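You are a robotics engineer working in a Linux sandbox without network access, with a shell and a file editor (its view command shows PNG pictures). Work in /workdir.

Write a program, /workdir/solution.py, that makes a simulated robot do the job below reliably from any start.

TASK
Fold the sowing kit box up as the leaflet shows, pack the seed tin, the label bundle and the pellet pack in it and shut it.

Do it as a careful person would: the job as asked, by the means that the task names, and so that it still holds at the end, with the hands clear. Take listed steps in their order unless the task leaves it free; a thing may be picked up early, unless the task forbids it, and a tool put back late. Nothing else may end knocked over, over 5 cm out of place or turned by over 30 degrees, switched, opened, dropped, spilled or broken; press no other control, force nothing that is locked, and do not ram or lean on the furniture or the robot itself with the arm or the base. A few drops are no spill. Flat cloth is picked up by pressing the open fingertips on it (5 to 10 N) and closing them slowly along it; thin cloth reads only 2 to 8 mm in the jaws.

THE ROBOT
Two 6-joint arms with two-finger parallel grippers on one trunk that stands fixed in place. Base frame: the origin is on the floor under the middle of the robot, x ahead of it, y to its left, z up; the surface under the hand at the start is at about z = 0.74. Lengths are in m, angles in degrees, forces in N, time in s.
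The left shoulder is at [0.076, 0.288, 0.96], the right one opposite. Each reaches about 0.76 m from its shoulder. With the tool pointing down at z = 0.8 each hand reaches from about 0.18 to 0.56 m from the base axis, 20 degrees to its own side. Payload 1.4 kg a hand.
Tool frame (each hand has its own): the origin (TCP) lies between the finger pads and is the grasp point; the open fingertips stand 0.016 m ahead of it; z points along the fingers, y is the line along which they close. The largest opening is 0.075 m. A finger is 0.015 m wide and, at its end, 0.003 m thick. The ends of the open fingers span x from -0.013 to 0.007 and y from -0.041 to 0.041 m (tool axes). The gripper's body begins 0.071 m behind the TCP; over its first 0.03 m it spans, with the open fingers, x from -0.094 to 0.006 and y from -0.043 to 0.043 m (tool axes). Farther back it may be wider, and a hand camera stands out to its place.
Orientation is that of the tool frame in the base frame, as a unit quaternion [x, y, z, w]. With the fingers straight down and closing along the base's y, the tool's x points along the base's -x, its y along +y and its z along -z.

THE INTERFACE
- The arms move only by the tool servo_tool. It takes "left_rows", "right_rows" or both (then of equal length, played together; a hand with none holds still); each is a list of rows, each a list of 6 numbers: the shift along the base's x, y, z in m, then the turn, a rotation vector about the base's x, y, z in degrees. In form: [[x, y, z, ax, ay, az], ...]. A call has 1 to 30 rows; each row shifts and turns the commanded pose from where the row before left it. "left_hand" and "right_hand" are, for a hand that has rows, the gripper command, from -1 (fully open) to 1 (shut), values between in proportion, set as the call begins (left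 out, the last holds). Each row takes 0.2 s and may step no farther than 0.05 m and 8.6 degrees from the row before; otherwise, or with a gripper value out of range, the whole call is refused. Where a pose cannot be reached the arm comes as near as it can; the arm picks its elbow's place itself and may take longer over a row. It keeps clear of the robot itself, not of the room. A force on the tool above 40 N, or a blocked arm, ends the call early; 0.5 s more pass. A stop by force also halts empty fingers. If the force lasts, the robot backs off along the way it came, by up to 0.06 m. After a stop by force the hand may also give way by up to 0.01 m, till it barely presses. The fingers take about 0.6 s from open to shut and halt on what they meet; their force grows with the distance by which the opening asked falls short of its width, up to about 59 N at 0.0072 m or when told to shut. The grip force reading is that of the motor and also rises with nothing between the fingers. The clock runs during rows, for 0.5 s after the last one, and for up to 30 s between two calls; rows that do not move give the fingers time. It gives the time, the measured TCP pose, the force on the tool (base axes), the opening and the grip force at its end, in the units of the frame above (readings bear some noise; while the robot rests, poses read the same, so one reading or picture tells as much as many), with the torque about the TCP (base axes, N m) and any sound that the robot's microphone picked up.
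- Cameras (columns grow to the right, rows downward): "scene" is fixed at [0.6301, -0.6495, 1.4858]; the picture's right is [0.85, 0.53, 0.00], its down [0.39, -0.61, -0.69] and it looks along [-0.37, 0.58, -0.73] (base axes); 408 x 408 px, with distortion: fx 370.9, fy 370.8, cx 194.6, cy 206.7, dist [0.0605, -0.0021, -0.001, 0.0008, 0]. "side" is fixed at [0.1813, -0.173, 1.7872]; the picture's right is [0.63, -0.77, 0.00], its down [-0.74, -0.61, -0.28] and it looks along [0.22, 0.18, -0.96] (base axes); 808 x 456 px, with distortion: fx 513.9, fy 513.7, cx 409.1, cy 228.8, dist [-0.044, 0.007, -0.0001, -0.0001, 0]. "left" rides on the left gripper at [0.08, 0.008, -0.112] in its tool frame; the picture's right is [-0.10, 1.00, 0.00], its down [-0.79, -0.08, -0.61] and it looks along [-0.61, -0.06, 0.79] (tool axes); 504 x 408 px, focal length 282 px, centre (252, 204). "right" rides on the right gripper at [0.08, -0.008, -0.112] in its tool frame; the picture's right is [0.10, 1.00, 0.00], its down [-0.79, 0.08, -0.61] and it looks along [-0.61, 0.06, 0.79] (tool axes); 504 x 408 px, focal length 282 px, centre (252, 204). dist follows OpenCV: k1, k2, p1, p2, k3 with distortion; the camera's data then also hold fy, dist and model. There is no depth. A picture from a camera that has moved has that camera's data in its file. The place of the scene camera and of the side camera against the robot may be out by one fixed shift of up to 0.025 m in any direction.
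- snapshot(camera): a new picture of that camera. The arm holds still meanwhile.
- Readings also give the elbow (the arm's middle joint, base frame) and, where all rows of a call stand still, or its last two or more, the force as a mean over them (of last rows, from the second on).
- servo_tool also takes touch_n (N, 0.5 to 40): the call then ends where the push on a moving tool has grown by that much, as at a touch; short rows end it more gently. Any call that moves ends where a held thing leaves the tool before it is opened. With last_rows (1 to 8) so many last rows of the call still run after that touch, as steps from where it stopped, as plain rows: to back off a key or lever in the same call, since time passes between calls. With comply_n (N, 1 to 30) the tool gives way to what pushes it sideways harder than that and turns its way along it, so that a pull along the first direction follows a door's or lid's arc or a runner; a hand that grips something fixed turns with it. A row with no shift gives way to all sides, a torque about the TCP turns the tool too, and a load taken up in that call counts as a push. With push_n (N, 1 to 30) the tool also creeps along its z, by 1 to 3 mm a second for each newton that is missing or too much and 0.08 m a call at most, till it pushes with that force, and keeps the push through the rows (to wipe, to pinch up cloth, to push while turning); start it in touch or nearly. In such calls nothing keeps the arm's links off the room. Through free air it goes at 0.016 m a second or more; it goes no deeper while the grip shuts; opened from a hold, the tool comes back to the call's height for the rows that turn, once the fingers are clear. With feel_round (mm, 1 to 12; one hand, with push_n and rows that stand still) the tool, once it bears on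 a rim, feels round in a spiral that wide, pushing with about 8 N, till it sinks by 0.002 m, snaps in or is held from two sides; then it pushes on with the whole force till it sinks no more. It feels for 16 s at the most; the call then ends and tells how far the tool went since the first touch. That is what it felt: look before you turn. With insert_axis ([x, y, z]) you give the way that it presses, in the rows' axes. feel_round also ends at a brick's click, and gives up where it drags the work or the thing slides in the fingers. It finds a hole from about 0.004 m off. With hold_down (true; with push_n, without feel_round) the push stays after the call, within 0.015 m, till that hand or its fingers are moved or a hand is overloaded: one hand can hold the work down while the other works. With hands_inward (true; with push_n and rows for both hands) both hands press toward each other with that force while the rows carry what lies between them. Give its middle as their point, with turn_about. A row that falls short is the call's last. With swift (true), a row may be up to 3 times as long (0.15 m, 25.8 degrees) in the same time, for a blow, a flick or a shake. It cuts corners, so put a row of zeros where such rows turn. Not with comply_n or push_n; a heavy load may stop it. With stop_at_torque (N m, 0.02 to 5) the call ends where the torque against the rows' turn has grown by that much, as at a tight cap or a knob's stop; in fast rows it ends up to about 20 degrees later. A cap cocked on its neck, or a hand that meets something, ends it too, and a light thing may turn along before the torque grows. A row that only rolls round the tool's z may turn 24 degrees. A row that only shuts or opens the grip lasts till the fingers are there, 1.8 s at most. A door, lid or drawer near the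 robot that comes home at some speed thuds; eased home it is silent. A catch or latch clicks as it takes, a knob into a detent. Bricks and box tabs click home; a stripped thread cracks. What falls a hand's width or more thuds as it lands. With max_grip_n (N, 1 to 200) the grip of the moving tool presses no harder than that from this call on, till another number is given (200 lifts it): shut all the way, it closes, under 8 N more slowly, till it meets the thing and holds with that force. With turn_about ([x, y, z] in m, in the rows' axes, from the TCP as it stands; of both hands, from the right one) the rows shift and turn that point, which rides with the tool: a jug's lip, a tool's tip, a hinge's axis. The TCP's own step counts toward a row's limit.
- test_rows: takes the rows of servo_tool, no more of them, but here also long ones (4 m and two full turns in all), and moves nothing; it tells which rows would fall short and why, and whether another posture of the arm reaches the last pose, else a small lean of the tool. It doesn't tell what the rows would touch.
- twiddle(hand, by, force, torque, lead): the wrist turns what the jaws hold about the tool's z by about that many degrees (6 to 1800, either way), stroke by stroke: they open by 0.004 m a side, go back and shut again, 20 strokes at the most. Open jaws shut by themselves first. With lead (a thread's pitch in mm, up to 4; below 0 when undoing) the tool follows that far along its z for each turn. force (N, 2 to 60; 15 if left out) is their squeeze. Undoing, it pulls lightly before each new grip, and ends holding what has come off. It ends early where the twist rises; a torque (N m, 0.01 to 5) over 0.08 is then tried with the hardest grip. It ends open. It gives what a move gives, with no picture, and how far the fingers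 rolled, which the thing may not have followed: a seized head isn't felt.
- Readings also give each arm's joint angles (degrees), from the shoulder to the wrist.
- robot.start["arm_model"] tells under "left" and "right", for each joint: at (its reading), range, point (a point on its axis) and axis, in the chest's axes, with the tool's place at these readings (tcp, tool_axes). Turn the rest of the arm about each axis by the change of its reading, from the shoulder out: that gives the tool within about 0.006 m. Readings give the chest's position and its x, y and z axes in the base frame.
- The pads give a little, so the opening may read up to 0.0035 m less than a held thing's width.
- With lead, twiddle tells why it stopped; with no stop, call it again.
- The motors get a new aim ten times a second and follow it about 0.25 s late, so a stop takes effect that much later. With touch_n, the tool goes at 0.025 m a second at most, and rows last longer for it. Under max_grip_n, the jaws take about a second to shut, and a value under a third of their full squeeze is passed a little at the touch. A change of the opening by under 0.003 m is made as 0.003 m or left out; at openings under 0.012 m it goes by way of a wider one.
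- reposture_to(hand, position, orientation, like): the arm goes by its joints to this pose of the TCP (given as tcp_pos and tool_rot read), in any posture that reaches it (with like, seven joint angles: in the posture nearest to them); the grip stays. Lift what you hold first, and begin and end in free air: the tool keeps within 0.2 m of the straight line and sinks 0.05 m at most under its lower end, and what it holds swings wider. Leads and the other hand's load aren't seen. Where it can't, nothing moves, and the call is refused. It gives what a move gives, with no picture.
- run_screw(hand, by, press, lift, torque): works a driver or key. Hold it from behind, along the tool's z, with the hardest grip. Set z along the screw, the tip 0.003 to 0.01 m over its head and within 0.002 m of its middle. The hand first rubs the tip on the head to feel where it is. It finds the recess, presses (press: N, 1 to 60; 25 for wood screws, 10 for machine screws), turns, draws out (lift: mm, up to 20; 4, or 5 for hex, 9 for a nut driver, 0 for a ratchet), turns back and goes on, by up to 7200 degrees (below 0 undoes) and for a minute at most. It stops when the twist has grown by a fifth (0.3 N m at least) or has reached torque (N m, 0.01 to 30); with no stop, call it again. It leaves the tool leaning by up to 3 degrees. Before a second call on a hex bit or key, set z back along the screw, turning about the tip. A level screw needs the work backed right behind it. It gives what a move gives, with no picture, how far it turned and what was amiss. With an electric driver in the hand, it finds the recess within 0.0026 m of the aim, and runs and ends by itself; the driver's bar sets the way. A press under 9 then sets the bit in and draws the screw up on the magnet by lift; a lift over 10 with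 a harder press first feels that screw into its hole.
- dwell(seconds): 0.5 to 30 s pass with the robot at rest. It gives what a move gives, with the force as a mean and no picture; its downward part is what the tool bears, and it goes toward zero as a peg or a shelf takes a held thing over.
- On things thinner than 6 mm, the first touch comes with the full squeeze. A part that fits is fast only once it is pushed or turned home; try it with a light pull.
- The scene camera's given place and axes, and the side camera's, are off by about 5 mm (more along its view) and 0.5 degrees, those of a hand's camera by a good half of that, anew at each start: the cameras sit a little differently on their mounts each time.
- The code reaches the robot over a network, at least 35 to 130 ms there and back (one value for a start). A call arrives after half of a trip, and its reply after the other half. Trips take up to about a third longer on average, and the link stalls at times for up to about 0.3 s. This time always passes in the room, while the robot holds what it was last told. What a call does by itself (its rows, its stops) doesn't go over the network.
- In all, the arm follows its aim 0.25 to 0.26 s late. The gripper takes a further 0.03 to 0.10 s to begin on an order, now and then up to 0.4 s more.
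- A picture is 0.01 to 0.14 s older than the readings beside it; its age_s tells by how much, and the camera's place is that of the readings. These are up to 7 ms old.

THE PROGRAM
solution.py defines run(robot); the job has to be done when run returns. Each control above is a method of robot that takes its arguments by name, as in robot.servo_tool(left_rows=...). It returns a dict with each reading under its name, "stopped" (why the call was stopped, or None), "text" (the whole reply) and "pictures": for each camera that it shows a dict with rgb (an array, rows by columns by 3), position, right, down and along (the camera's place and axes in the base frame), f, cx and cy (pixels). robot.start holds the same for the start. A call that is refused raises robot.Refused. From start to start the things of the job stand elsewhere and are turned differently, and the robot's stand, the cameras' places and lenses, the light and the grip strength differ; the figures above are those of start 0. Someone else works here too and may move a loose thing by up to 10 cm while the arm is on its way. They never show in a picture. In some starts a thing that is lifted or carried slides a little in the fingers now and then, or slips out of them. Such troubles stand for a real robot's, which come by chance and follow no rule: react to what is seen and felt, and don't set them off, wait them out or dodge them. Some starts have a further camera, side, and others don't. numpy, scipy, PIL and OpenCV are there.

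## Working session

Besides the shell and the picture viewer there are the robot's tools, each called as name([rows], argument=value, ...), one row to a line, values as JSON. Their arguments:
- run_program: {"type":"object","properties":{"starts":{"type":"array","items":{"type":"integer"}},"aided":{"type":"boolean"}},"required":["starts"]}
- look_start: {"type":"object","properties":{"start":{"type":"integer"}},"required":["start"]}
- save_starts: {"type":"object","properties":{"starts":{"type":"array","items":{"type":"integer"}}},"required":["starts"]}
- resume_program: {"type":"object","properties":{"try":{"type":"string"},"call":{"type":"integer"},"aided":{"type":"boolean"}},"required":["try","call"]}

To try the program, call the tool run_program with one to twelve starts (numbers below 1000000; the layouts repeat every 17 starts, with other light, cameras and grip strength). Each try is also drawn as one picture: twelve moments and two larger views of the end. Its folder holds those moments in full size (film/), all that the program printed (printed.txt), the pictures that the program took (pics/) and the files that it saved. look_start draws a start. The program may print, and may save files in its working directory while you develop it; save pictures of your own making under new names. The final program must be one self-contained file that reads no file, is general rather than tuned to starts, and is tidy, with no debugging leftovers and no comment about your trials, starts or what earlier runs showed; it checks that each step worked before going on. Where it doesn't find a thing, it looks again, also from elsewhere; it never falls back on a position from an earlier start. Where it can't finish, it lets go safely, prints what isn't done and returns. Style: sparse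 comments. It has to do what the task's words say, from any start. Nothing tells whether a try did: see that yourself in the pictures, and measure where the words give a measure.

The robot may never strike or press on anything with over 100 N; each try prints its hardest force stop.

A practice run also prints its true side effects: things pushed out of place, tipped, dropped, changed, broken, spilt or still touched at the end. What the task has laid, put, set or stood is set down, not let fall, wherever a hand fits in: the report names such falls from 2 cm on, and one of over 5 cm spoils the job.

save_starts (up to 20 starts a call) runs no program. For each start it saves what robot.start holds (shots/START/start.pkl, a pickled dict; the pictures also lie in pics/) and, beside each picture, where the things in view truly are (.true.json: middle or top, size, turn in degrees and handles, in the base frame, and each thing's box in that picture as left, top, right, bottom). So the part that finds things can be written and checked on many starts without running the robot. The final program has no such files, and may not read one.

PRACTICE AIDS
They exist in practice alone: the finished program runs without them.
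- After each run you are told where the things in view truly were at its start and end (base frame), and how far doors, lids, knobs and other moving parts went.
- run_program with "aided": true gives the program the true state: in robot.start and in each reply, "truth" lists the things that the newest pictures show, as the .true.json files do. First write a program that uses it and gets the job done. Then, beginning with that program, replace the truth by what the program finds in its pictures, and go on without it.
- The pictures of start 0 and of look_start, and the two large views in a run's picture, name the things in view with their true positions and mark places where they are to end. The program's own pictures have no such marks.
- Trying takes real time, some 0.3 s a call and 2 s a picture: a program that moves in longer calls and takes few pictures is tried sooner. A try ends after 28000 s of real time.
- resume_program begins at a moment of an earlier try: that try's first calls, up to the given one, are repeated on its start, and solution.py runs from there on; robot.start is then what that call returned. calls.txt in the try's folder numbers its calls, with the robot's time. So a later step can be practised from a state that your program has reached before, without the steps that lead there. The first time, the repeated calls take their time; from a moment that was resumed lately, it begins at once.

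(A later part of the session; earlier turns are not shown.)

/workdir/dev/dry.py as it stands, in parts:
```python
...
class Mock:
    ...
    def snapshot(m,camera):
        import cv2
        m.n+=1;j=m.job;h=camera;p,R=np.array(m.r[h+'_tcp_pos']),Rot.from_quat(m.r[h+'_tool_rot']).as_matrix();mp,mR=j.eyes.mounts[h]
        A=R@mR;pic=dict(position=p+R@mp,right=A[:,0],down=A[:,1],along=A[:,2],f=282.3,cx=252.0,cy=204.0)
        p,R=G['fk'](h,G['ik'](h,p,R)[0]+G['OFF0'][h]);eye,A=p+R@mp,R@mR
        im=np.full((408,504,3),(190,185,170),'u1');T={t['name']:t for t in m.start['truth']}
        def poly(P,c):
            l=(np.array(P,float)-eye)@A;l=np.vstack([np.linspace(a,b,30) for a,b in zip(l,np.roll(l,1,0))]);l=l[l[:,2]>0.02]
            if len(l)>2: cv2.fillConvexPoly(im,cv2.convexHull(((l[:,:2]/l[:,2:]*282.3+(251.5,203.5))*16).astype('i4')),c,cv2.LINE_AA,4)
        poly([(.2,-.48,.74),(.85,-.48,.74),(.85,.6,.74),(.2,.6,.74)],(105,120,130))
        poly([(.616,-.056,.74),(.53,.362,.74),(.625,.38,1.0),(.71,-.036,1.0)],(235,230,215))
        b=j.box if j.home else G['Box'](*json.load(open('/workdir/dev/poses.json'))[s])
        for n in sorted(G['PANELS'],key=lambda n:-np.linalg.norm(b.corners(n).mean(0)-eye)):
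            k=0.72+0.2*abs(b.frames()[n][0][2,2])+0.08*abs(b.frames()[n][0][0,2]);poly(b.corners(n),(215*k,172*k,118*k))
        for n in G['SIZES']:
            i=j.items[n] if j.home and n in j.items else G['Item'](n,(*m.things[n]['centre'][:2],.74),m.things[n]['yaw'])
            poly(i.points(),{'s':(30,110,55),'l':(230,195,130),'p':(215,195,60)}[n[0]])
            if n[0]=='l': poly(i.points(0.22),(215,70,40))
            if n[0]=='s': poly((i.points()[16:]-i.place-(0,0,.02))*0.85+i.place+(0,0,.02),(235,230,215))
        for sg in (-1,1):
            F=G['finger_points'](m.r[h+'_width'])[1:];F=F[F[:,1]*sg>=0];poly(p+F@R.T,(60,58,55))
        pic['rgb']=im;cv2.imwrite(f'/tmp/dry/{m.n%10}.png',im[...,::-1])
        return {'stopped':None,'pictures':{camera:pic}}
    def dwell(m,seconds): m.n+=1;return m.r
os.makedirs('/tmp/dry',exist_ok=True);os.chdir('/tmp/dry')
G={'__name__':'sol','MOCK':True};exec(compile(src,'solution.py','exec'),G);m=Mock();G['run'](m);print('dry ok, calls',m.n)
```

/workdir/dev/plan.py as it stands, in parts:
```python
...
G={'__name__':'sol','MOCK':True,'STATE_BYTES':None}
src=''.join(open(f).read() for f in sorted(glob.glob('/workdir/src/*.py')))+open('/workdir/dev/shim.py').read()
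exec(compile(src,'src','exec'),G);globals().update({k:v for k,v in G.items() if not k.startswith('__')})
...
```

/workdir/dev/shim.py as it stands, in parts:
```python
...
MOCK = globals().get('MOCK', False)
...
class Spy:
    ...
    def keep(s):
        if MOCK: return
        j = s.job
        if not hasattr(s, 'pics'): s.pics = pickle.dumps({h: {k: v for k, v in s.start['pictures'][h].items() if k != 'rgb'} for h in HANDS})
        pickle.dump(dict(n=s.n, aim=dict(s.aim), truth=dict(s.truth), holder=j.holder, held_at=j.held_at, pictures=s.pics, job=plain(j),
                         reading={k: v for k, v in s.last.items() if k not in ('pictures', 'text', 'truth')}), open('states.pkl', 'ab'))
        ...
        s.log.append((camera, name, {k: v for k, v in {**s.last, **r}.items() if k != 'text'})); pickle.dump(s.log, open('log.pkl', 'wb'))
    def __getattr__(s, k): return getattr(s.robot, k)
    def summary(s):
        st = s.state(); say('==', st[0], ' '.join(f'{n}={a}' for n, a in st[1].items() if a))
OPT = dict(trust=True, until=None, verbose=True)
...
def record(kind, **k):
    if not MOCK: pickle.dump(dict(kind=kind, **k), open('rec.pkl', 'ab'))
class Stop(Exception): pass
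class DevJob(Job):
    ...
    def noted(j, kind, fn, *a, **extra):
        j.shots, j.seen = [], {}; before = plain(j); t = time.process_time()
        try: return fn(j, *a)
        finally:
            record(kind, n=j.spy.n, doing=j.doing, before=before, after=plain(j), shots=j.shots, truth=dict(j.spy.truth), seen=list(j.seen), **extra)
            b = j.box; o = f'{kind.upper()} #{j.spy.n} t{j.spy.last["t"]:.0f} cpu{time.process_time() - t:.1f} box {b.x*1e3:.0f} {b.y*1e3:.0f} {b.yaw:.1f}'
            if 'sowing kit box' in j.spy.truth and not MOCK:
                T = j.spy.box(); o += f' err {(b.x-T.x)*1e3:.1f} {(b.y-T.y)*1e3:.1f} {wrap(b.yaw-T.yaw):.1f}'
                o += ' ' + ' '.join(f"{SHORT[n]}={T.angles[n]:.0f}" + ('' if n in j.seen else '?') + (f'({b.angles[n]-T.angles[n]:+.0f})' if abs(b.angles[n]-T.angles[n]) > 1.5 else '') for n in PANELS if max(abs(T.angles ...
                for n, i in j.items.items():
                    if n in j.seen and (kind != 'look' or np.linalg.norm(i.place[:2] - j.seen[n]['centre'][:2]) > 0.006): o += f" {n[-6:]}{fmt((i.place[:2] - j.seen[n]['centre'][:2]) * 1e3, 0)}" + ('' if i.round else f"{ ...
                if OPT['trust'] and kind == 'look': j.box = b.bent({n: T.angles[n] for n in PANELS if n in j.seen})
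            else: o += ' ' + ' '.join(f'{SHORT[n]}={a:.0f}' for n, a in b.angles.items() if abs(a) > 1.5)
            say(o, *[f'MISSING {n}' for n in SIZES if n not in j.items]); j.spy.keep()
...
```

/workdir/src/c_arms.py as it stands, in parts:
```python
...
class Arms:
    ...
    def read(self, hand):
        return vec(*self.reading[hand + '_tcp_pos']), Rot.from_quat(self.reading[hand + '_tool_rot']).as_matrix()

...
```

run_program(starts=[0,6,13,16], aided=true)

```text
start 0: the program ran to its end; ended at 2 s after 1 calls; force stops 0; side effects: none; picture: runs/058_start0/film.png
truly, at the start (base frame, m): sowing kit box middle [0.406, 0.093, 0.741], turned 16.0 degrees; seed tin middle [0.613, -0.158, 0.75], turned 118.0 degrees; sowing kit box inside top [0.406, 0.094, 0.743], turned 16.0 degrees; label bundle middle [0.431, -0.2, 0.749], turned -17.0 degrees; pellet pack middle [0.342, -0.332, 0.75], turned -178.0 degrees; sowing kit box left side middle [0.305, 0.063, 0.741], turned to -0.0 degrees (shut 90.0, open 0.0); sowing kit box left back ear middle [0.277, 0.159, 0.741], turned to 0.0 degrees (shut 90.0, open 0.0); sowing kit box left front ear middle [0.334, -0.036, 0.741], turned to -0.0 degrees (shut 90.0, open 0.0); sowing kit box back wall middle [0.378, 0.189, 0.741], turned to -0.0 degrees (shut 90.0, open 0.0); sowing kit box front wall middle [0.435, -0.004, 0.741], turned to -0.0 degrees (shut 90.0, open 0.0); sowing kit box wall top middle [0.442, -0.03, 0.741], turned to -0.0 degrees (shut 90.0, open 0.0); sowing kit box inner wall middle [0.45, -0.056, 0.741], turned to 0.0 degrees (shut 90.0, open 0.0); sowing kit box right side middle [0.508, 0.122, 0.741], turned to -0.0 degrees (shut 90.0, open 0.0);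 sowing kit box left lid wing middle [0.258, 0.257, 0.741], turned to 0.0 degrees (shut 90.0, open 0.0); sowing kit box lid middle [0.351, 0.281, 0.741], turned to 0.0 degrees (shut 90.0, open 0.0); sowing kit box right back ear middle [0.479, 0.218, 0.741], turned to 0.0 degrees (shut 90.0, open 0.0)
truly, at the end (base frame, m): sowing kit box middle [0.406, 0.093, 0.741], turned 16.0 degrees; seed tin middle [0.613, -0.158, 0.75], turned 118.0 degrees; sowing kit box inside top [0.406, 0.094, 0.743], turned 16.0 degrees; label bundle middle [0.431, -0.2, 0.749], turned -17.0 degrees; pellet pack middle [0.342, -0.332, 0.75], turned -178.0 degrees; sowing kit box left side middle [0.305, 0.063, 0.741], turned to -0.0 degrees (shut 90.0, open 0.0); sowing kit box left back ear middle [0.277, 0.159, 0.741], turned to 0.0 degrees (shut 90.0, open 0.0); sowing kit box left front ear middle [0.334, -0.036, 0.741], turned to -0.0 degrees (shut 90.0, open 0.0); sowing kit box back wall middle [0.378, 0.189, 0.741], turned to -0.0 degrees (shut 90.0, open 0.0); sowing kit box front wall middle [0.435, -0.004, 0.741], turned to -0.0 degrees (shut 90.0, open 0.0); sowing kit box wall top middle [0.442, -0.03, 0.741], turned to -0.0 degrees (shut 90.0, open 0.0); sowing kit box inner wall middle [0.45, -0.056, 0.741], turned to 0.0 degrees (shut 90.0, open 0.0); sowing kit box right side middle [0.508, 0.122, 0.741], turned to -0.0 degrees (shut 90.0, open 0.0); sowing kit box left lid wing middle [0.258, 0.257, 0.741], turned to 0.0 degrees (shut 90.0, open 0.0); sowing kit box lid middle [0.351, 0.281, 0.741], turned to 0.0 degrees (shut 90.0, open 0.0); sowing kit box right back ear middle [0.479, 0.218, 0.741], turned to 0.0 degrees (shut 90.0, open 0.0)
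truly, parts that move: sowing kit box left side turns from 90 (shut) to 0 (open) degrees: -0 at the start, -0 to -0 on the way, -0 at the end; sowing kit box left back ear turns from 90 (shut) to 0 (open) degrees: 0 at the start, 0 to 0 on the way, 0 at the end; sowing kit box left front ear turns from 90 (shut) to 0 (open) degrees: -0 at the start, -0 to -0 on the way, -0 at the end; sowing kit box back wall turns from 90 (shut) to 0 (open) degrees: -0 at the start, -0 to -0 on the way, -0 at the end; sowing kit box front wall turns from 90 (shut) to 0 (open) degrees: -0 at the start, -0 to -0 on the way, -0 at the end; sowing kit box wall top turns from 90 (shut) to 0 (open) degrees: -0 at the start, -0 to -0 on the way, -0 at the end; sowing kit box inner wall turns from 90 (shut) to 0 (open) degrees: 0 at the start, 0 to 0 on the way, 0 at the end; sowing kit box right side turns from 90 (shut) to 0 (open) degrees: -0 at the start, -0 to -0 on the way, -0 at the end

start 6: the program ran to its end; ended at 3 s after 1 calls; force stops 0; side effects: none; picture: runs/058_start6/film.png
truly, at the start (base frame, m): sowing kit box middle [0.45, 0.149, 0.741], turned -21.0 degrees; seed tin middle [0.719, -0.104, 0.75], turned 8.0 degrees; sowing kit box inside top [0.451, 0.15, 0.743], turned -21.0 degrees; label bundle middle [0.641, -0.238, 0.749], turned 179.0 degrees; pellet pack middle [0.483, -0.146, 0.75], turned -46.0 degrees; sowing kit box left front ear middle [0.315, 0.09, 0.741], turned to -0.0 degrees (shut 90.0, open 0.0); sowing kit box left side middle [0.351, 0.186, 0.741], turned to -0.0 degrees (shut 90.0, open 0.0); sowing kit box front wall middle [0.415, 0.054, 0.741], turned to -0.0 degrees (shut 90.0, open 0.0); sowing kit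 box inner wall middle [0.396, 0.003, 0.741], turned to 0.0 degrees (shut 90.0, open 0.0); sowing kit box wall top middle [0.405, 0.029, 0.741], turned to -0.0 degrees (shut 90.0, open 0.0); sowing kit box left back ear middle [0.387, 0.279, 0.741], turned to 0.0 degrees (shut 90.0, open 0.0); sowing kit box right front ear middle [0.513, 0.016, 0.741], turned to -0.0 degrees (shut 90.0, open 0.0); sowing kit box back wall middle [0.486, 0.243, 0.741], turned to -0.0 degrees (shut 90.0, open 0.0); sowing kit box right side middle [0.549, 0.111, 0.741], turned to -0.0 degrees (shut 90.0, open 0.0); sowing kit box left lid wing middle [0.431, 0.369, 0.741], turned to 0.0 degrees (shut 90.0, open 0.0); sowing kit box right back ear middle [0.584, 0.205, 0.741], turned to 0.0 degrees (shut 90.0, open 0.0)
truly, at the end (base frame, m): sowing kit box middle [0.45, 0.149, 0.741], turned -21.0 degrees; seed tin middle [0.719, -0.104, 0.75], turned 8.0 degrees; sowing kit box inside top [0.451, 0.15, 0.743], turned -21.0 degrees; label bundle middle [0.641, -0.238, 0.749], turned 179.0 degrees; pellet pack middle [0.483, -0.146, 0.75], turned -46.0 degrees; sowing kit box left front ear middle [0.315, 0.09, 0.741], turned to -0.0 degrees (shut 90.0, open 0.0); sowing kit box left side middle [0.351, 0.186, 0.741], turned to -0.0 degrees (shut 90.0, open 0.0); sowing kit box front wall middle [0.415, 0.054, 0.741], turned to -0.0 degrees (shut 90.0, open 0.0); sowing kit box wall top middle [0.405, 0.029, 0.741], turned to -0.0 degrees (shut 90.0, open 0.0); sowing kit box inner wall middle [0.396, 0.003, 0.741], turned to 0.0 degrees (shut 90.0, open 0.0); sowing kit box left back ear middle [0.387, 0.279, 0.741], turned to 0.0 degrees (shut 90.0, open 0.0); sowing kit box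 back wall middle [0.486, 0.243, 0.741], turned to -0.0 degrees (shut 90.0, open 0.0); sowing kit box right front ear middle [0.513, 0.016, 0.741], turned to -0.0 degrees (shut 90.0, open 0.0); sowing kit box right side middle [0.549, 0.111, 0.741], turned to -0.0 degrees (shut 90.0, open 0.0); sowing kit box left lid wing middle [0.431, 0.369, 0.741], turned to 0.0 degrees (shut 90.0, open 0.0); sowing kit box right back ear middle [0.584, 0.205, 0.741], turned to 0.0 degrees (shut 90.0, open 0.0)
truly, parts that move: sowing kit box left front ear turns from 90 (shut) to 0 (open) degrees: -0 at the start, -0 to -0 on the way, -0 at the end; sowing kit box left side turns from 90 (shut) to 0 (open) degrees: -0 at the start, -0 to -0 on the way, -0 at the end; sowing kit box front wall turns from 90 (shut) to 0 (open) degrees: -0 at the start, -0 to -0 on the way, -0 at the end; sowing kit box inner wall turns from 90 (shut) to 0 (open) degrees: 0 at the start, 0 to 0 on the way, 0 at the end; sowing kit box wall top turns from 90 (shut) to 0 (open) degrees: -0 at the start, -0 to -0 on the way, -0 at the end; sowing kit box left back ear turns from 90 (shut) to 0 (open) degrees: 0 at the start, 0 to 0 on the way, 0 at the end; sowing kit box right front ear turns from 90 (shut) to 0 (open) degrees: -0 at the start, -0 to -0 on the way, -0 at the end; sowing kit box back wall turns from 90 (shut) to 0 (open) degrees: -0 at the start, -0 to -0 on the way, -0 at the end

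start 13: the program ran to its end; ended at 2 s after 1 calls; force stops 0; side effects: none; picture: runs/058_start13/film.png
truly, at the start (base frame, m): sowing kit box middle [0.459, 0.148, 0.741], turned 18.0 degrees; seed tin middle [0.531, -0.086, 0.75], turned 12.0 degrees; sowing kit box inside top [0.459, 0.15, 0.743], turned 18.0 degrees; label bundle middle [0.753, -0.137, 0.749], turned -131.0 degrees; pellet pack middle [0.559, -0.287, 0.75], turned -12.0 degrees; sowing kit box left side middle [0.359, 0.115, 0.741], turned to 0.0 degrees (shut 90.0, open 0.0); sowing kit box left back ear middle [0.327, 0.21, 0.741], turned to 0.0 degrees (shut 90.0, open 0.0); sowing kit box left front ear middle [0.391, 0.018, 0.741], turned to -0.0 degrees (shut 90.0, open 0.0); sowing kit box back wall middle [0.427, 0.244, 0.741], turned to -0.0 degrees (shut 90.0, open 0.0); sowing kit box left lid wing middle [0.306, 0.307, 0.741], turned to 0.0 degrees (shut 90.0, open 0.0); sowing kit box front wall middle [0.491, 0.053, 0.741], turned to -0.0 degrees (shut 90.0, open 0.0); sowing kit box wall top middle [0.5, 0.027, 0.741], turned to -0.0 degrees (shut 90.0, open 0.0); sowing kit box lid middle [0.397, 0.335, 0.741], turned to -0.0 degrees (shut 90.0, open 0.0); sowing kit box inner wall middle [0.508, 0.001, 0.741], turned to 0.0 degrees (shut 90.0, open 0.0); sowing kit box right side middle [0.559, 0.182, 0.741], turned to -0.0 degrees (shut 90.0, open 0.0); sowing kit box right back ear middle [0.528, 0.277, 0.741], turned to 0.0 degrees (shut 90.0, open 0.0)
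truly, at the end (base frame, m): sowing kit box middle [0.459, 0.148, 0.741], turned 18.0 degrees; seed tin middle [0.531, -0.086, 0.75], turned 12.0 degrees; sowing kit box inside top [0.459, 0.15, 0.743], turned 18.0 degrees; label bundle middle [0.753, -0.137, 0.749], turned -131.0 degrees; pellet pack middle [0.559, -0.287, 0.75], turned -12.0 degrees; sowing kit box left side middle [0.359, 0.115, 0.741], turned to 0.0 degrees (shut 90.0, open 0.0); sowing kit box left back ear middle [0.327, 0.21, 0.741], turned to 0.0 degrees (shut 90.0, open 0.0); sowing kit box left front ear middle [0.391, 0.018, 0.741], turned to -0.0 degrees (shut 90.0, open 0.0); sowing kit box back wall middle [0.427, 0.244, 0.741], turned to -0.0 degrees (shut 90.0, open 0.0); sowing kit box left lid wing middle [0.306, 0.307, 0.741], turned to 0.0 degrees (shut 90.0, open 0.0); sowing kit box front wall middle [0.491, 0.053, 0.741], turned to -0.0 degrees (shut 90.0, open 0.0); sowing kit box wall top middle [0.5, 0.027, 0.741], turned to -0.0 degrees (shut 90.0, open 0.0); sowing kit box lid middle [0.397, 0.335, 0.741], turned to -0.0 degrees (shut 90.0, open 0.0); sowing kit box inner wall middle [0.508, 0.001, 0.741], turned to 0.0 degrees (shut 90.0, open 0.0); sowing kit box right side middle [0.559, 0.182, 0.741], turned to -0.0 degrees (shut 90.0, open 0.0); sowing kit box right back ear middle [0.528, 0.277, 0.741], turned to 0.0 degrees (shut 90.0, open 0.0)
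truly, parts that move: sowing kit box left side turns from 90 (shut) to 0 (open) degrees: 0 at the start, 0 to 0 on the way, 0 at the end; sowing kit box left back ear turns from 90 (shut) to 0 (open) degrees: 0 at the start, 0 to 0 on the way, 0 at the end; sowing kit box left front ear turns from 90 (shut) to 0 (open) degrees: -0 at the start, -0 to -0 on the way, -0 at the end; sowing kit box back wall turns from 90 (shut) to 0 (open) degrees: -0 at the start, -0 to -0 on the way, -0 at the end; sowing kit box left lid wing turns from 90 (shut) to 0 (open) degrees: 0 at the start, 0 to 0 on the way, 0 at the end; sowing kit box front wall turns from 90 (shut) to 0 (open) degrees: -0 at the start, -0 to -0 on the way, -0 at the end; sowing kit box wall top turns from 90 (shut) to 0 (open) degrees: -0 at the start, -0 to -0 on the way, -0 at the end; sowing kit box lid turns from 90 (shut) to 0 (open) degrees: -0 at the start, -0 to -0 on the way, -0 at the end

start 16: the program ran to its end; ended at 3 s after 1 calls; force stops 0; side effects: none; picture: runs/058_start16/film.png
truly, at the start (base frame, m): sowing kit box middle [0.342, 0.128, 0.741], turned 167.0 degrees; seed tin middle [0.546, -0.12, 0.75], turned -90.0 degrees; sowing kit box inside top [0.342, 0.126, 0.743], turned 167.0 degrees; label bundle middle [0.344, -0.275, 0.749], turned 112.0 degrees; pellet pack middle [0.564, -0.232, 0.75], turned 14.0 degrees; sowing kit box right side middle [0.239, 0.152, 0.741], turned to -0.0 degrees (shut 90.0, open 0.0); sowing kit box lid flap middle [0.277, -0.152, 0.741], turned to 0.0 degrees (shut 90.0, open 0.0); sowing kit box left lid wing middle [0.39, -0.088, 0.741], turned to 0.0 degrees (shut 90.0, open 0.0); sowing kit box back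 wall middle [0.319, 0.03, 0.741], turned to -0.0 degrees (shut 90.0, open 0.0); sowing kit box right back ear middle [0.217, 0.054, 0.741], turned to 0.0 degrees (shut 90.0, open 0.0); sowing kit box front wall middle [0.365, 0.226, 0.741], turned to -0.0 degrees (shut 90.0, open 0.0); sowing kit box lid middle [0.298, -0.063, 0.741], turned to 0.0 degrees (shut 90.0, open 0.0); sowing kit box left side middle [0.445, 0.104, 0.741], turned to -0.0 degrees (shut 90.0, open 0.0); sowing kit box right front ear middle [0.263, 0.252, 0.741], turned to -0.0 degrees (shut 90.0, open 0.0); sowing kit box wall top middle [0.371, 0.253, 0.741], turned to -0.0 degrees (shut 90.0, open 0.0); sowing kit box left back ear middle [0.422, 0.007, 0.741], turned to 0.0 degrees (shut 90.0, open 0.0)
truly, at the end (base frame, m): sowing kit box middle [0.342, 0.128, 0.741], turned 167.0 degrees; seed tin middle [0.546, -0.12, 0.75], turned -90.0 degrees; sowing kit box inside top [0.342, 0.126, 0.743], turned 167.0 degrees; label bundle middle [0.344, -0.275, 0.749], turned 112.0 degrees; pellet pack middle [0.564, -0.232, 0.75], turned 14.0 degrees; sowing kit box right side middle [0.239, 0.152, 0.741], turned to -0.0 degrees (shut 90.0, open 0.0); sowing kit box back wall middle [0.319, 0.03, 0.741], turned to -0.0 degrees (shut 90.0, open 0.0); sowing kit box right back ear middle [0.217, 0.054, 0.741], turned to 0.0 degrees (shut 90.0, open 0.0); sowing kit box front wall middle [0.365, 0.226, 0.741], turned to -0.0 degrees (shut 90.0, open 0.0); sowing kit box left side middle [0.445, 0.104, 0.741], turned to -0.0 degrees (shut 90.0, open 0.0); sowing kit box right front ear middle [0.263, 0.252, 0.741], turned to -0.0 degrees (shut 90.0, open 0.0); sowing kit box wall top middle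 [0.371, 0.253, 0.741], turned to -0.0 degrees (shut 90.0, open 0.0); sowing kit box left back ear middle [0.422, 0.007, 0.741], turned to 0.0 degrees (shut 90.0, open 0.0); sowing kit box inner wall middle [0.377, 0.279, 0.741], turned to 0.0 degrees (shut 90.0, open 0.0); sowing kit box left front ear middle [0.468, 0.204, 0.741], turned to -0.0 degrees (shut 90.0, open 0.0); sowing kit box lid middle [0.298, -0.063, 0.741], turned to 0.0 degrees (shut 90.0, open 0.0)
truly, parts that move: sowing kit box right side turns from 90 (shut) to 0 (open) degrees: -0 at the start, -0 to -0 on the way, -0 at the end; sowing kit box lid flap turns from 90 (shut) to 0 (open) degrees: 0 at the start, 0 to 0 on the way, 0 at the end; sowing kit box left lid wing turns from 90 (shut) to 0 (open) degrees: 0 at the start, 0 to 0 on the way, 0 at the end; sowing kit box back wall turns from 90 (shut) to 0 (open) degrees: -0 at the start, -0 to -0 on the way, -0 at the end; sowing kit box right back ear turns from 90 (shut) to 0 (open) degrees: 0 at the start, 0 to 0 on the way, 0 at the end; sowing kit box front wall turns from 90 (shut) to 0 (open) degrees: -0 at the start, -0 to -0 on the way, -0 at the end; sowing kit box lid turns from 90 (shut) to 0 (open) degrees: 0 at the start, 0 to 0 on the way, 0 at the end; sowing kit box left side turns from 90 (shut) to 0 (open) degrees: -0 at the start, -0 to -0 on the way, -0 at the end
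```

```bash
cd /workdir; ./ss 058 059 060 061
```

```text
=== 058_start6
SURVEY #1 t3 cpu0.0 box 400 150 0.0 err -50.0 1.0 20.8  MISSING seed tin MISSING label bundle MISSING pellet pack
CRASH Traceback (most recent call last):
  File "solution.py", line 2002, in noted
  File "solution.py", line 1714, in survey
  File "solution.py", line 954, in park
  File "solution.py", line 950, in travel
  File "solution.py", line 437, in move
  File "solution.py", line 414, in run
  File "solution.py", line 1941, in servo_tool
  File "solution.py", line 1920, in keep
AttributeError: Can't get local object 'Robot.__getattr__.<locals>.call'
During handling of the above exception, another exception occurred:
Traceback (most recent call last):
  File "solution.py", line 2030, in run
  File "solution.py", line 1862, in work
  File "solution.py", line 2016, in survey
  File "solution.py", line 2013, in noted
  File "solution.py", line 1920, in keep
AttributeError: Can't get local object 'Robot.__getattr__.<locals>.call'
=== 
=== 
=== ls: cannot access '/workdir/runs/059*': No such file or directory
basename: missing operand
Try 'basename --help' for more information.
grep: /out.txt: No such file or directory
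ls: cannot access '/workdir/runs/060*': No such file or directory
basename: missing operand
Try 'basename --help' for more information.
grep: /out.txt: No such file or directory
ls: cannot access '/workdir/runs/061*': No such file or directory
basename: missing operand
Try 'basename --help' for more information.
grep: /out.txt: No such file or directory
```

```bash
cd /workdir && python - <<'P'
s=open('dev/shim.py').read()
s=s.replace("        if MOCK: return\n        j = s.job\n        if not hasattr(s, 'pics'): s.pics =","        j = s.job\n        s.pics =")
s=s.replace("    if not MOCK: pickle.dump(dict(kind","    pickle.dump(dict(kind")
s=s.replace("    def __getattr__(s, k): return getattr(s.robot, k)\n","")
s=s.replace("if 'sowing kit box' in j.spy.truth and not MOCK:","if 'sowing kit box' in j.spy.truth:").replace("if OPT['trust'] and kind == 'look':","if OPT['trust'] and kind == 'look' and not MOCK:")
open('dev/shim.py','w').write(s)
s=open('dev/dry.py').read()
s=s.replace("os.makedirs('/tmp/dry'","os.system('rm -rf /tmp/dry');os.makedirs('/tmp/dry'").replace("return {'stopped':None,'pictures':{camera:pic}}","return {'stopped':None,'pictures':{camera:pic},'truth':m.start['truth']}")
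open('dev/dry.py','w').write(s)
P
cat > ss <<'E'
#!/bin/bash
# short logs of the given runs
for r in "$@"; do for d in /workdir/runs/$r*; do echo "=== $(basename $d)"; grep -E '^[^# ]|^  [a-z]|stopped|CRASH|Error|File' $d/out.txt | cut -c1-${W:-190}; done; done
E
./mk "OPT.update(until='lift the')" 0; grep -v '^#\|^      err' /tmp/dry/out.txt | cut -c1-200 | head
```

```text
dry ok, calls 89
locate 1.12
SURVEY #23 t0 cpu4.5 box 404 92 16.2 err -2.5 -0.7 -0.0  ed tin[-5 2] bundle[-3 2]-1 t pack[-3 2]0
  leaflet [0.605 -0.053] [0.525 0.359] near 0.202 right -0.474 home [0.385 -0.040 0.000] rig [-0.6 -0.2 0.4 -0.3 2.1 -3.1] [0.4 0.6 0.3 0.4 -1.7 -2.8]
STEP put the label bundle aside 1
carry label bundle right [-0.00 -0.00 1.00] to [460 -280 740] 180
HOVER #27 t0 cpu0.0 box 404 92 16.2 err -2.5 -0.7 -0.0  ed tin[-5 2] bundle[-6 3]-2 t pack[-3 2]0
  held 20.0
LOOK #44 t0 cpu0.2 box 401 92 16.2 err -5.1 -1.4 -0.1  ed tin[-10 3] bundle[26 -76]18 t pack[-6 6]-4
STEP slide the box within reach 1
shift 71.1 left (0, 0.25) [-0.00 -0.00 1.00] right (0, -0.155) [-0.00 -0.00 1.00]
```

```bash
cd /workdir && ./mk "" 0 | tail -1; tail -3 /tmp/dry/out.txt | cut -c1-200
```

```text
dry ok, calls 774
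#772 R[-169 -154 300] w0 f[0 0 0] 
#773 L[42 289 244] w0 f[0 0 0] 
#774 R[-172 -445 244] w0 f[0 0 0] 
```

run_program(starts=[0,13,16], aided=true)

```text
start 0: the program ran to its end; ended at 1337 s after 782 calls; force stops 2, the hardest at 40 N; side effects: none; picture: runs/059_start0/film.png
truly, at the start (base frame, m): sowing kit box middle [0.406, 0.093, 0.741], turned 16.0 degrees; seed tin middle [0.613, -0.158, 0.75], turned 118.0 degrees; sowing kit box inside top [0.406, 0.094, 0.743], turned 16.0 degrees; label bundle middle [0.431, -0.2, 0.749], turned -17.0 degrees; pellet pack middle [0.342, -0.332, 0.75], turned -178.0 degrees; sowing kit box left side middle [0.305, 0.063, 0.741], turned to -0.0 degrees (shut 90.0, open 0.0); sowing kit box left back ear middle [0.277, 0.159, 0.741], turned to 0.0 degrees (shut 90.0, open 0.0); sowing kit box left front ear middle [0.334, -0.036, 0.741], turned to -0.0 degrees (shut 90.0, open 0.0); sowing kit box back wall middle [0.378, 0.189, 0.741], turned to -0.0 degrees (shut 90.0, open 0.0); sowing kit box front wall middle [0.435, -0.004, 0.741], turned to -0.0 degrees (shut 90.0, open 0.0); sowing kit box wall top middle [0.442, -0.03, 0.741], turned to -0.0 degrees (shut 90.0, open 0.0); sowing kit box inner wall middle [0.45, -0.056, 0.741], turned to 0.0 degrees (shut 90.0, open 0.0); sowing kit box right side middle [0.508, 0.122, 0.741], turned to -0.0 degrees (shut 90.0, open 0.0); sowing kit box left lid wing middle [0.258, 0.257, 0.741], turned to 0.0 degrees (shut 90.0, open 0.0); sowing kit box lid middle [0.351, 0.281, 0.741], turned to 0.0 degrees (shut 90.0, open 0.0); sowing kit box right back ear middle [0.479, 0.218, 0.741], turned to 0.0 degrees (shut 90.0, open 0.0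)
truly, at the end (base frame, m): sowing kit box middle [0.468, 0.012, 0.741], turned 7.0 degrees; seed tin middle [0.613, -0.158, 0.75], turned 118.0 degrees; sowing kit box inside top [0.468, 0.014, 0.743], turned 7.0 degrees; label bundle middle [0.472, -0.275, 0.749], turned -1.0 degrees; pellet pack middle [0.342, -0.332, 0.75], turned -178.0 degrees; sowing kit box lid flap middle [0.431, 0.297, 0.752], turned to 0.3 degrees (shut 90.0, open 0.0); sowing kit box left lid wing middle [0.348, 0.197, 0.748], turned to 1.3 degrees (shut 90.0, open 0.0); sowing kit box lid middle [0.443, 0.207, 0.748], turned to -1.5 degrees (shut 90.0, open 0.0); sowing kit box right lid wing middle [0.537, 0.222, 0.748], turned to 0.4 degrees (shut 90.0, open 0.0); sowing kit box inner wall middle [0.485, -0.12, 0.796], turned to 15.4 degrees (shut 90.0, open 0.0); sowing kit box wall top middle [0.483, -0.103, 0.774], turned to -0.9 degrees (shut 90.0, open 0.0); sowing kit box left back ear middle [0.379, 0.073, 0.778], turned to 93.7 degrees (shut 90.0, open 0.0); sowing kit box left front ear middle [0.399, -0.074, 0.779], turned to 82.8 degrees (shut 90.0, open 0.0); sowing kit box back wall middle [0.455, 0.112, 0.743], turned to 3.9 degrees (shut 90.0, open 0.0); sowing kit box right back ear middle [0.512, 0.095, 0.765], turned to 82.2 degrees (shut 90.0, open 0.0); sowing kit box front wall middle [0.48, -0.082, 0.757], turned to 39.5 degrees (shut 90.0, open 0.0)
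truly, parts that move: sowing kit box left side turns from 90 (shut) to 0 (open) degrees: -0 at the start, -0 to 161.1 on the way, 43.1 at the end; sowing kit box left back ear turns from 90 (shut) to 0 (open) degrees: 0 at the start, -78.9 to 161.9 on the way, 93.7 at the end; sowing kit box left front ear turns from 90 (shut) to 0 (open) degrees: -0 at the start, -78.9 to 156.8 on the way, 82.8 at the end; sowing kit box back wall turns from 90 (shut) to 0 (open) degrees: -0 at the start, -1.5 to 29.5 on the way, 3.9 at the end; sowing kit box front wall turns from 90 (shut) to 0 (open) degrees: -0 at the start, -2.4 to 91.7 on the way, 39.5 at the end; sowing kit box wall top turns from 90 (shut) to 0 (open) degrees: -0 at the start, -5.9 to 10.9 on the way, -0.9 at the end; sowing kit box inner wall turns from 90 (shut) to 0 (open) degrees: 0 at the start, 0 to 41.1 on the way, 15.4 at the end; sowing kit box right side turns from 90 (shut) to 0 (open) degrees: -0 at the start, -0 to 155.7 on the way, 91.7 at the end

start 13: the program ran to its end; ended at 517 s after 262 calls; force stops 0; side effects: none; picture: runs/059_start13/film.png
truly, at the start (base frame, m): sowing kit box middle [0.459, 0.148, 0.741], turned 18.0 degrees; seed tin middle [0.531, -0.086, 0.75], turned 12.0 degrees; sowing kit box inside top [0.459, 0.15, 0.743], turned 18.0 degrees; label bundle middle [0.753, -0.137, 0.749], turned -131.0 degrees; pellet pack middle [0.559, -0.287, 0.75], turned -12.0 degrees; sowing kit box left side middle [0.359, 0.115, 0.741], turned to 0.0 degrees (shut 90.0, open 0.0); sowing kit box left back ear middle [0.327, 0.21, 0.741], turned to 0.0 degrees (shut 90.0, open 0.0); sowing kit box left front ear middle [0.391, 0.018, 0.741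], turned to -0.0 degrees (shut 90.0, open 0.0); sowing kit box back wall middle [0.427, 0.244, 0.741], turned to -0.0 degrees (shut 90.0, open 0.0); sowing kit box left lid wing middle [0.306, 0.307, 0.741], turned to 0.0 degrees (shut 90.0, open 0.0); sowing kit box front wall middle [0.491, 0.053, 0.741], turned to -0.0 degrees (shut 90.0, open 0.0); sowing kit box wall top middle [0.5, 0.027, 0.741], turned to -0.0 degrees (shut 90.0, open 0.0); sowing kit box lid middle [0.397, 0.335, 0.741], turned to -0.0 degrees (shut 90.0, open 0.0); sowing kit box inner wall middle [0.508, 0.001, 0.741], turned to 0.0 degrees (shut 90.0, open 0.0); sowing kit box right side middle [0.559, 0.182, 0.741], turned to -0.0 degrees (shut 90.0, open 0.0); sowing kit box right back ear middle [0.528, 0.277, 0.741], turned to 0.0 degrees (shut 90.0, open 0.0)
truly, at the end (base frame, m): sowing kit box middle [0.427, -0.033, 0.741], turned 3.0 degrees; seed tin middle [0.451, -0.293, 0.75], turned -1.0 degrees; sowing kit box inside top [0.427, -0.031, 0.743], turned 3.0 degrees; label bundle middle [0.753, -0.137, 0.749], turned -131.0 degrees; pellet pack middle [0.559, -0.287, 0.75], turned -12.0 degrees; sowing kit box lid flap middle [0.41, 0.254, 0.742], turned to 0.2 degrees (shut 90.0, open 0.0); sowing kit box inner wall middle [0.436, -0.188, 0.742], turned to 0.1 degrees (shut 90.0, open 0.0); sowing kit box left lid wing middle [0.32, 0.16, 0.742], turned to 0.2 degrees (shut 90.0, open 0.0); sowing kit box wall top middle [0.434, -0.161, 0.742], turned to -0.0 degrees (shut 90.0, open 0.0); sowing kit box left front ear middle [0.329, -0.141, 0.749], turned to 0.0 degrees (shut 90.0, open 0.0); sowing kit box lid middle [0.416, 0.163, 0.741], turned to -0.0 degrees (shut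 90.0, open 0.0); sowing kit box front wall middle [0.433, -0.134, 0.742], turned to 0.3 degrees (shut 90.0, open 0.0); sowing kit box right lid wing middle [0.511, 0.171, 0.742], turned to 0.3 degrees (shut 90.0, open 0.0); sowing kit box right front ear middle [0.538, -0.129, 0.745], turned to 0.0 degrees (shut 90.0, open 0.0); sowing kit box left back ear middle [0.317, 0.061, 0.749], turned to 0.1 degrees (shut 90.0, open 0.0); sowing kit box back wall middle [0.421, 0.068, 0.741], turned to 0.0 degrees (shut 90.0, open 0.0)
truly, parts that move: sowing kit box left side turns from 90 (shut) to 0 (open) degrees: 0 at the start, 0 to 47.3 on the way, 17 at the end; sowing kit box left back ear turns from 90 (shut) to 0 (open) degrees: 0 at the start, 0 to 0.1 on the way, 0.1 at the end; sowing kit box left front ear turns from 90 (shut) to 0 (open) degrees: -0 at the start, -0 to -0 on the way, 0 at the end; sowing kit box back wall turns from 90 (shut) to 0 (open) degrees: -0 at the start, -0.1 to 0.2 on the way, 0 at the end; sowing kit box left lid wing turns from 90 (shut) to 0 (open) degrees: 0 at the start, 0 to 0.2 on the way, 0.2 at the end; sowing kit box front wall turns from 90 (shut) to 0 (open) degrees: -0 at the start, -0 to 0.3 on the way, 0.3 at the end; sowing kit box wall top turns from 90 (shut) to 0 (open) degrees: -0 at the start, -0.1 to -0 on the way, -0 at the end; sowing kit box lid turns from 90 (shut) to 0 (open) degrees: -0 at the start, -0.2 to 0.1 on the way, -0 at the end

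start 16: the program ran to its end; ended at 389 s after 228 calls; force stops 0; side effects: none; picture: runs/059_start16/film.png
truly, at the start (base frame, m): sowing kit box middle [0.342, 0.128, 0.741], turned 167.0 degrees; seed tin middle [0.546, -0.12, 0.75], turned -90.0 degrees; sowing kit box inside top [0.342, 0.126, 0.743], turned 167.0 degrees; label bundle middle [0.344, -0.275, 0.749], turned 112.0 degrees; pellet pack middle [0.564, -0.232, 0.75], turned 14.0 degrees; sowing kit box right side middle [0.239, 0.152, 0.741], turned to -0.0 degrees (shut 90.0, open 0.0); sowing kit box lid flap middle [0.277, -0.152, 0.741], turned to 0.0 degrees (shut 90.0, open 0.0); sowing kit box left lid wing middle [0.39, -0.088, 0.741], turned to 0.0 degrees (shut 90.0, open 0.0); sowing kit box back wall middle [0.319, 0.03, 0.741], turned to -0.0 degrees (shut 90.0, open 0.0); sowing kit box right back ear middle [0.217, 0.054, 0.741], turned to 0.0 degrees (shut 90.0, open 0.0); sowing kit box front wall middle [0.365, 0.226, 0.741], turned to -0.0 degrees (shut 90.0, open 0.0); sowing kit box lid middle [0.298, -0.063, 0.741], turned to 0.0 degrees (shut 90.0, open 0.0); sowing kit box left side middle [0.445, 0.104, 0.741], turned to -0.0 degrees (shut 90.0, open 0.0); sowing kit box right front ear middle [0.263, 0.252, 0.741], turned to -0.0 degrees (shut 90.0, open 0.0); sowing kit box wall top middle [0.371, 0.253, 0.741], turned to -0.0 degrees (shut 90.0, open 0.0); sowing kit box left back ear middle [0.422, 0.007, 0.741], turned to 0.0 degrees (shut 90.0, open 0.0)
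truly, at the end (base frame, m): sowing kit box middle [0.385, 0.065, 0.742], turned 179.0 degrees; seed tin middle [0.461, -0.336, 0.75], turned -74.0 degrees; sowing kit box inside top [0.385, 0.064, 0.743], turned 179.0 degrees; label bundle middle [0.354, -0.317, 0.749], turned -179.0 degrees; pellet pack middle [0.362, -0.394, 0.75], turned 0.0 degrees; sowing kit box inner wall middle [0.387, 0.221, 0.742], turned to 0.1 degrees (shut 90.0, open 0.0); sowing kit box lid flap middle [0.38, -0.222, 0.742], turned to 0.1 degrees (shut 90.0, open 0.0); sowing kit box wall top middle [0.387, 0.194, 0.742], turned to -0.1 degrees (shut 90.0, open 0.0); sowing kit box front wall middle [0.386, 0.166, 0.742], turned to -0.0 degrees (shut 90.0, open 0.0); sowing kit box right front ear middle [0.281, 0.17, 0.742], turned to 0.0 degrees (shut 90.0, open 0.0); sowing kit box left front ear middle [0.492, 0.166, 0.742], turned to 0.0 degrees (shut 90.0, open 0.0); sowing kit box lid middle [0.381, -0.131, 0.741], turned to 0.0 degrees (shut 90.0, open 0.0); sowing kit box right lid wing middle [0.286, -0.132, 0.742], turned to 0.1 degrees (shut 90.0, open 0.0); sowing kit box left lid wing middle [0.476, -0.135, 0.742], turned to 0.1 degrees (shut 90.0, open 0.0); sowing kit box right side middle [0.279, 0.067, 0.742], turned to 0.0 degrees (shut 90.0, open 0.0); leaflet middle [0.682, 0.152, 0.873], turned -88.0 degrees
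truly, parts that move: sowing kit box right side turns from 90 (shut) to 0 (open) degrees: -0 at the start, -0 to -0 on the way, 0 at the end; sowing kit box lid flap turns from 90 (shut) to 0 (open) degrees: 0 at the start, 0 to 0.1 on the way, 0.1 at the end; sowing kit box left lid wing turns from 90 (shut) to 0 (open) degrees: 0 at the start, 0 to 0.1 on the way, 0.1 at the end; sowing kit box back wall turns from 90 (shut) to 0 (open) degrees: -0 at the start, -0 to -0 on the way, -0 at the end; sowing kit box right back ear turns from 90 (shut) to 0 (open) degrees: 0 at the start, 0 to 0.1 on the way, 0 at the end; sowing kit box front wall turns from 90 (shut) to 0 (open) degrees: -0 at the start, -0 to -0 on the way, -0 at the end; sowing kit box lid turns from 90 (shut) to 0 (open) degrees: 0 at the start, 0 to 0 on the way, 0 at the end; sowing kit box left side turns from 90 (shut) to 0 (open) degrees: -0 at the start, -0 to -0 on the way, 0 at the end
```

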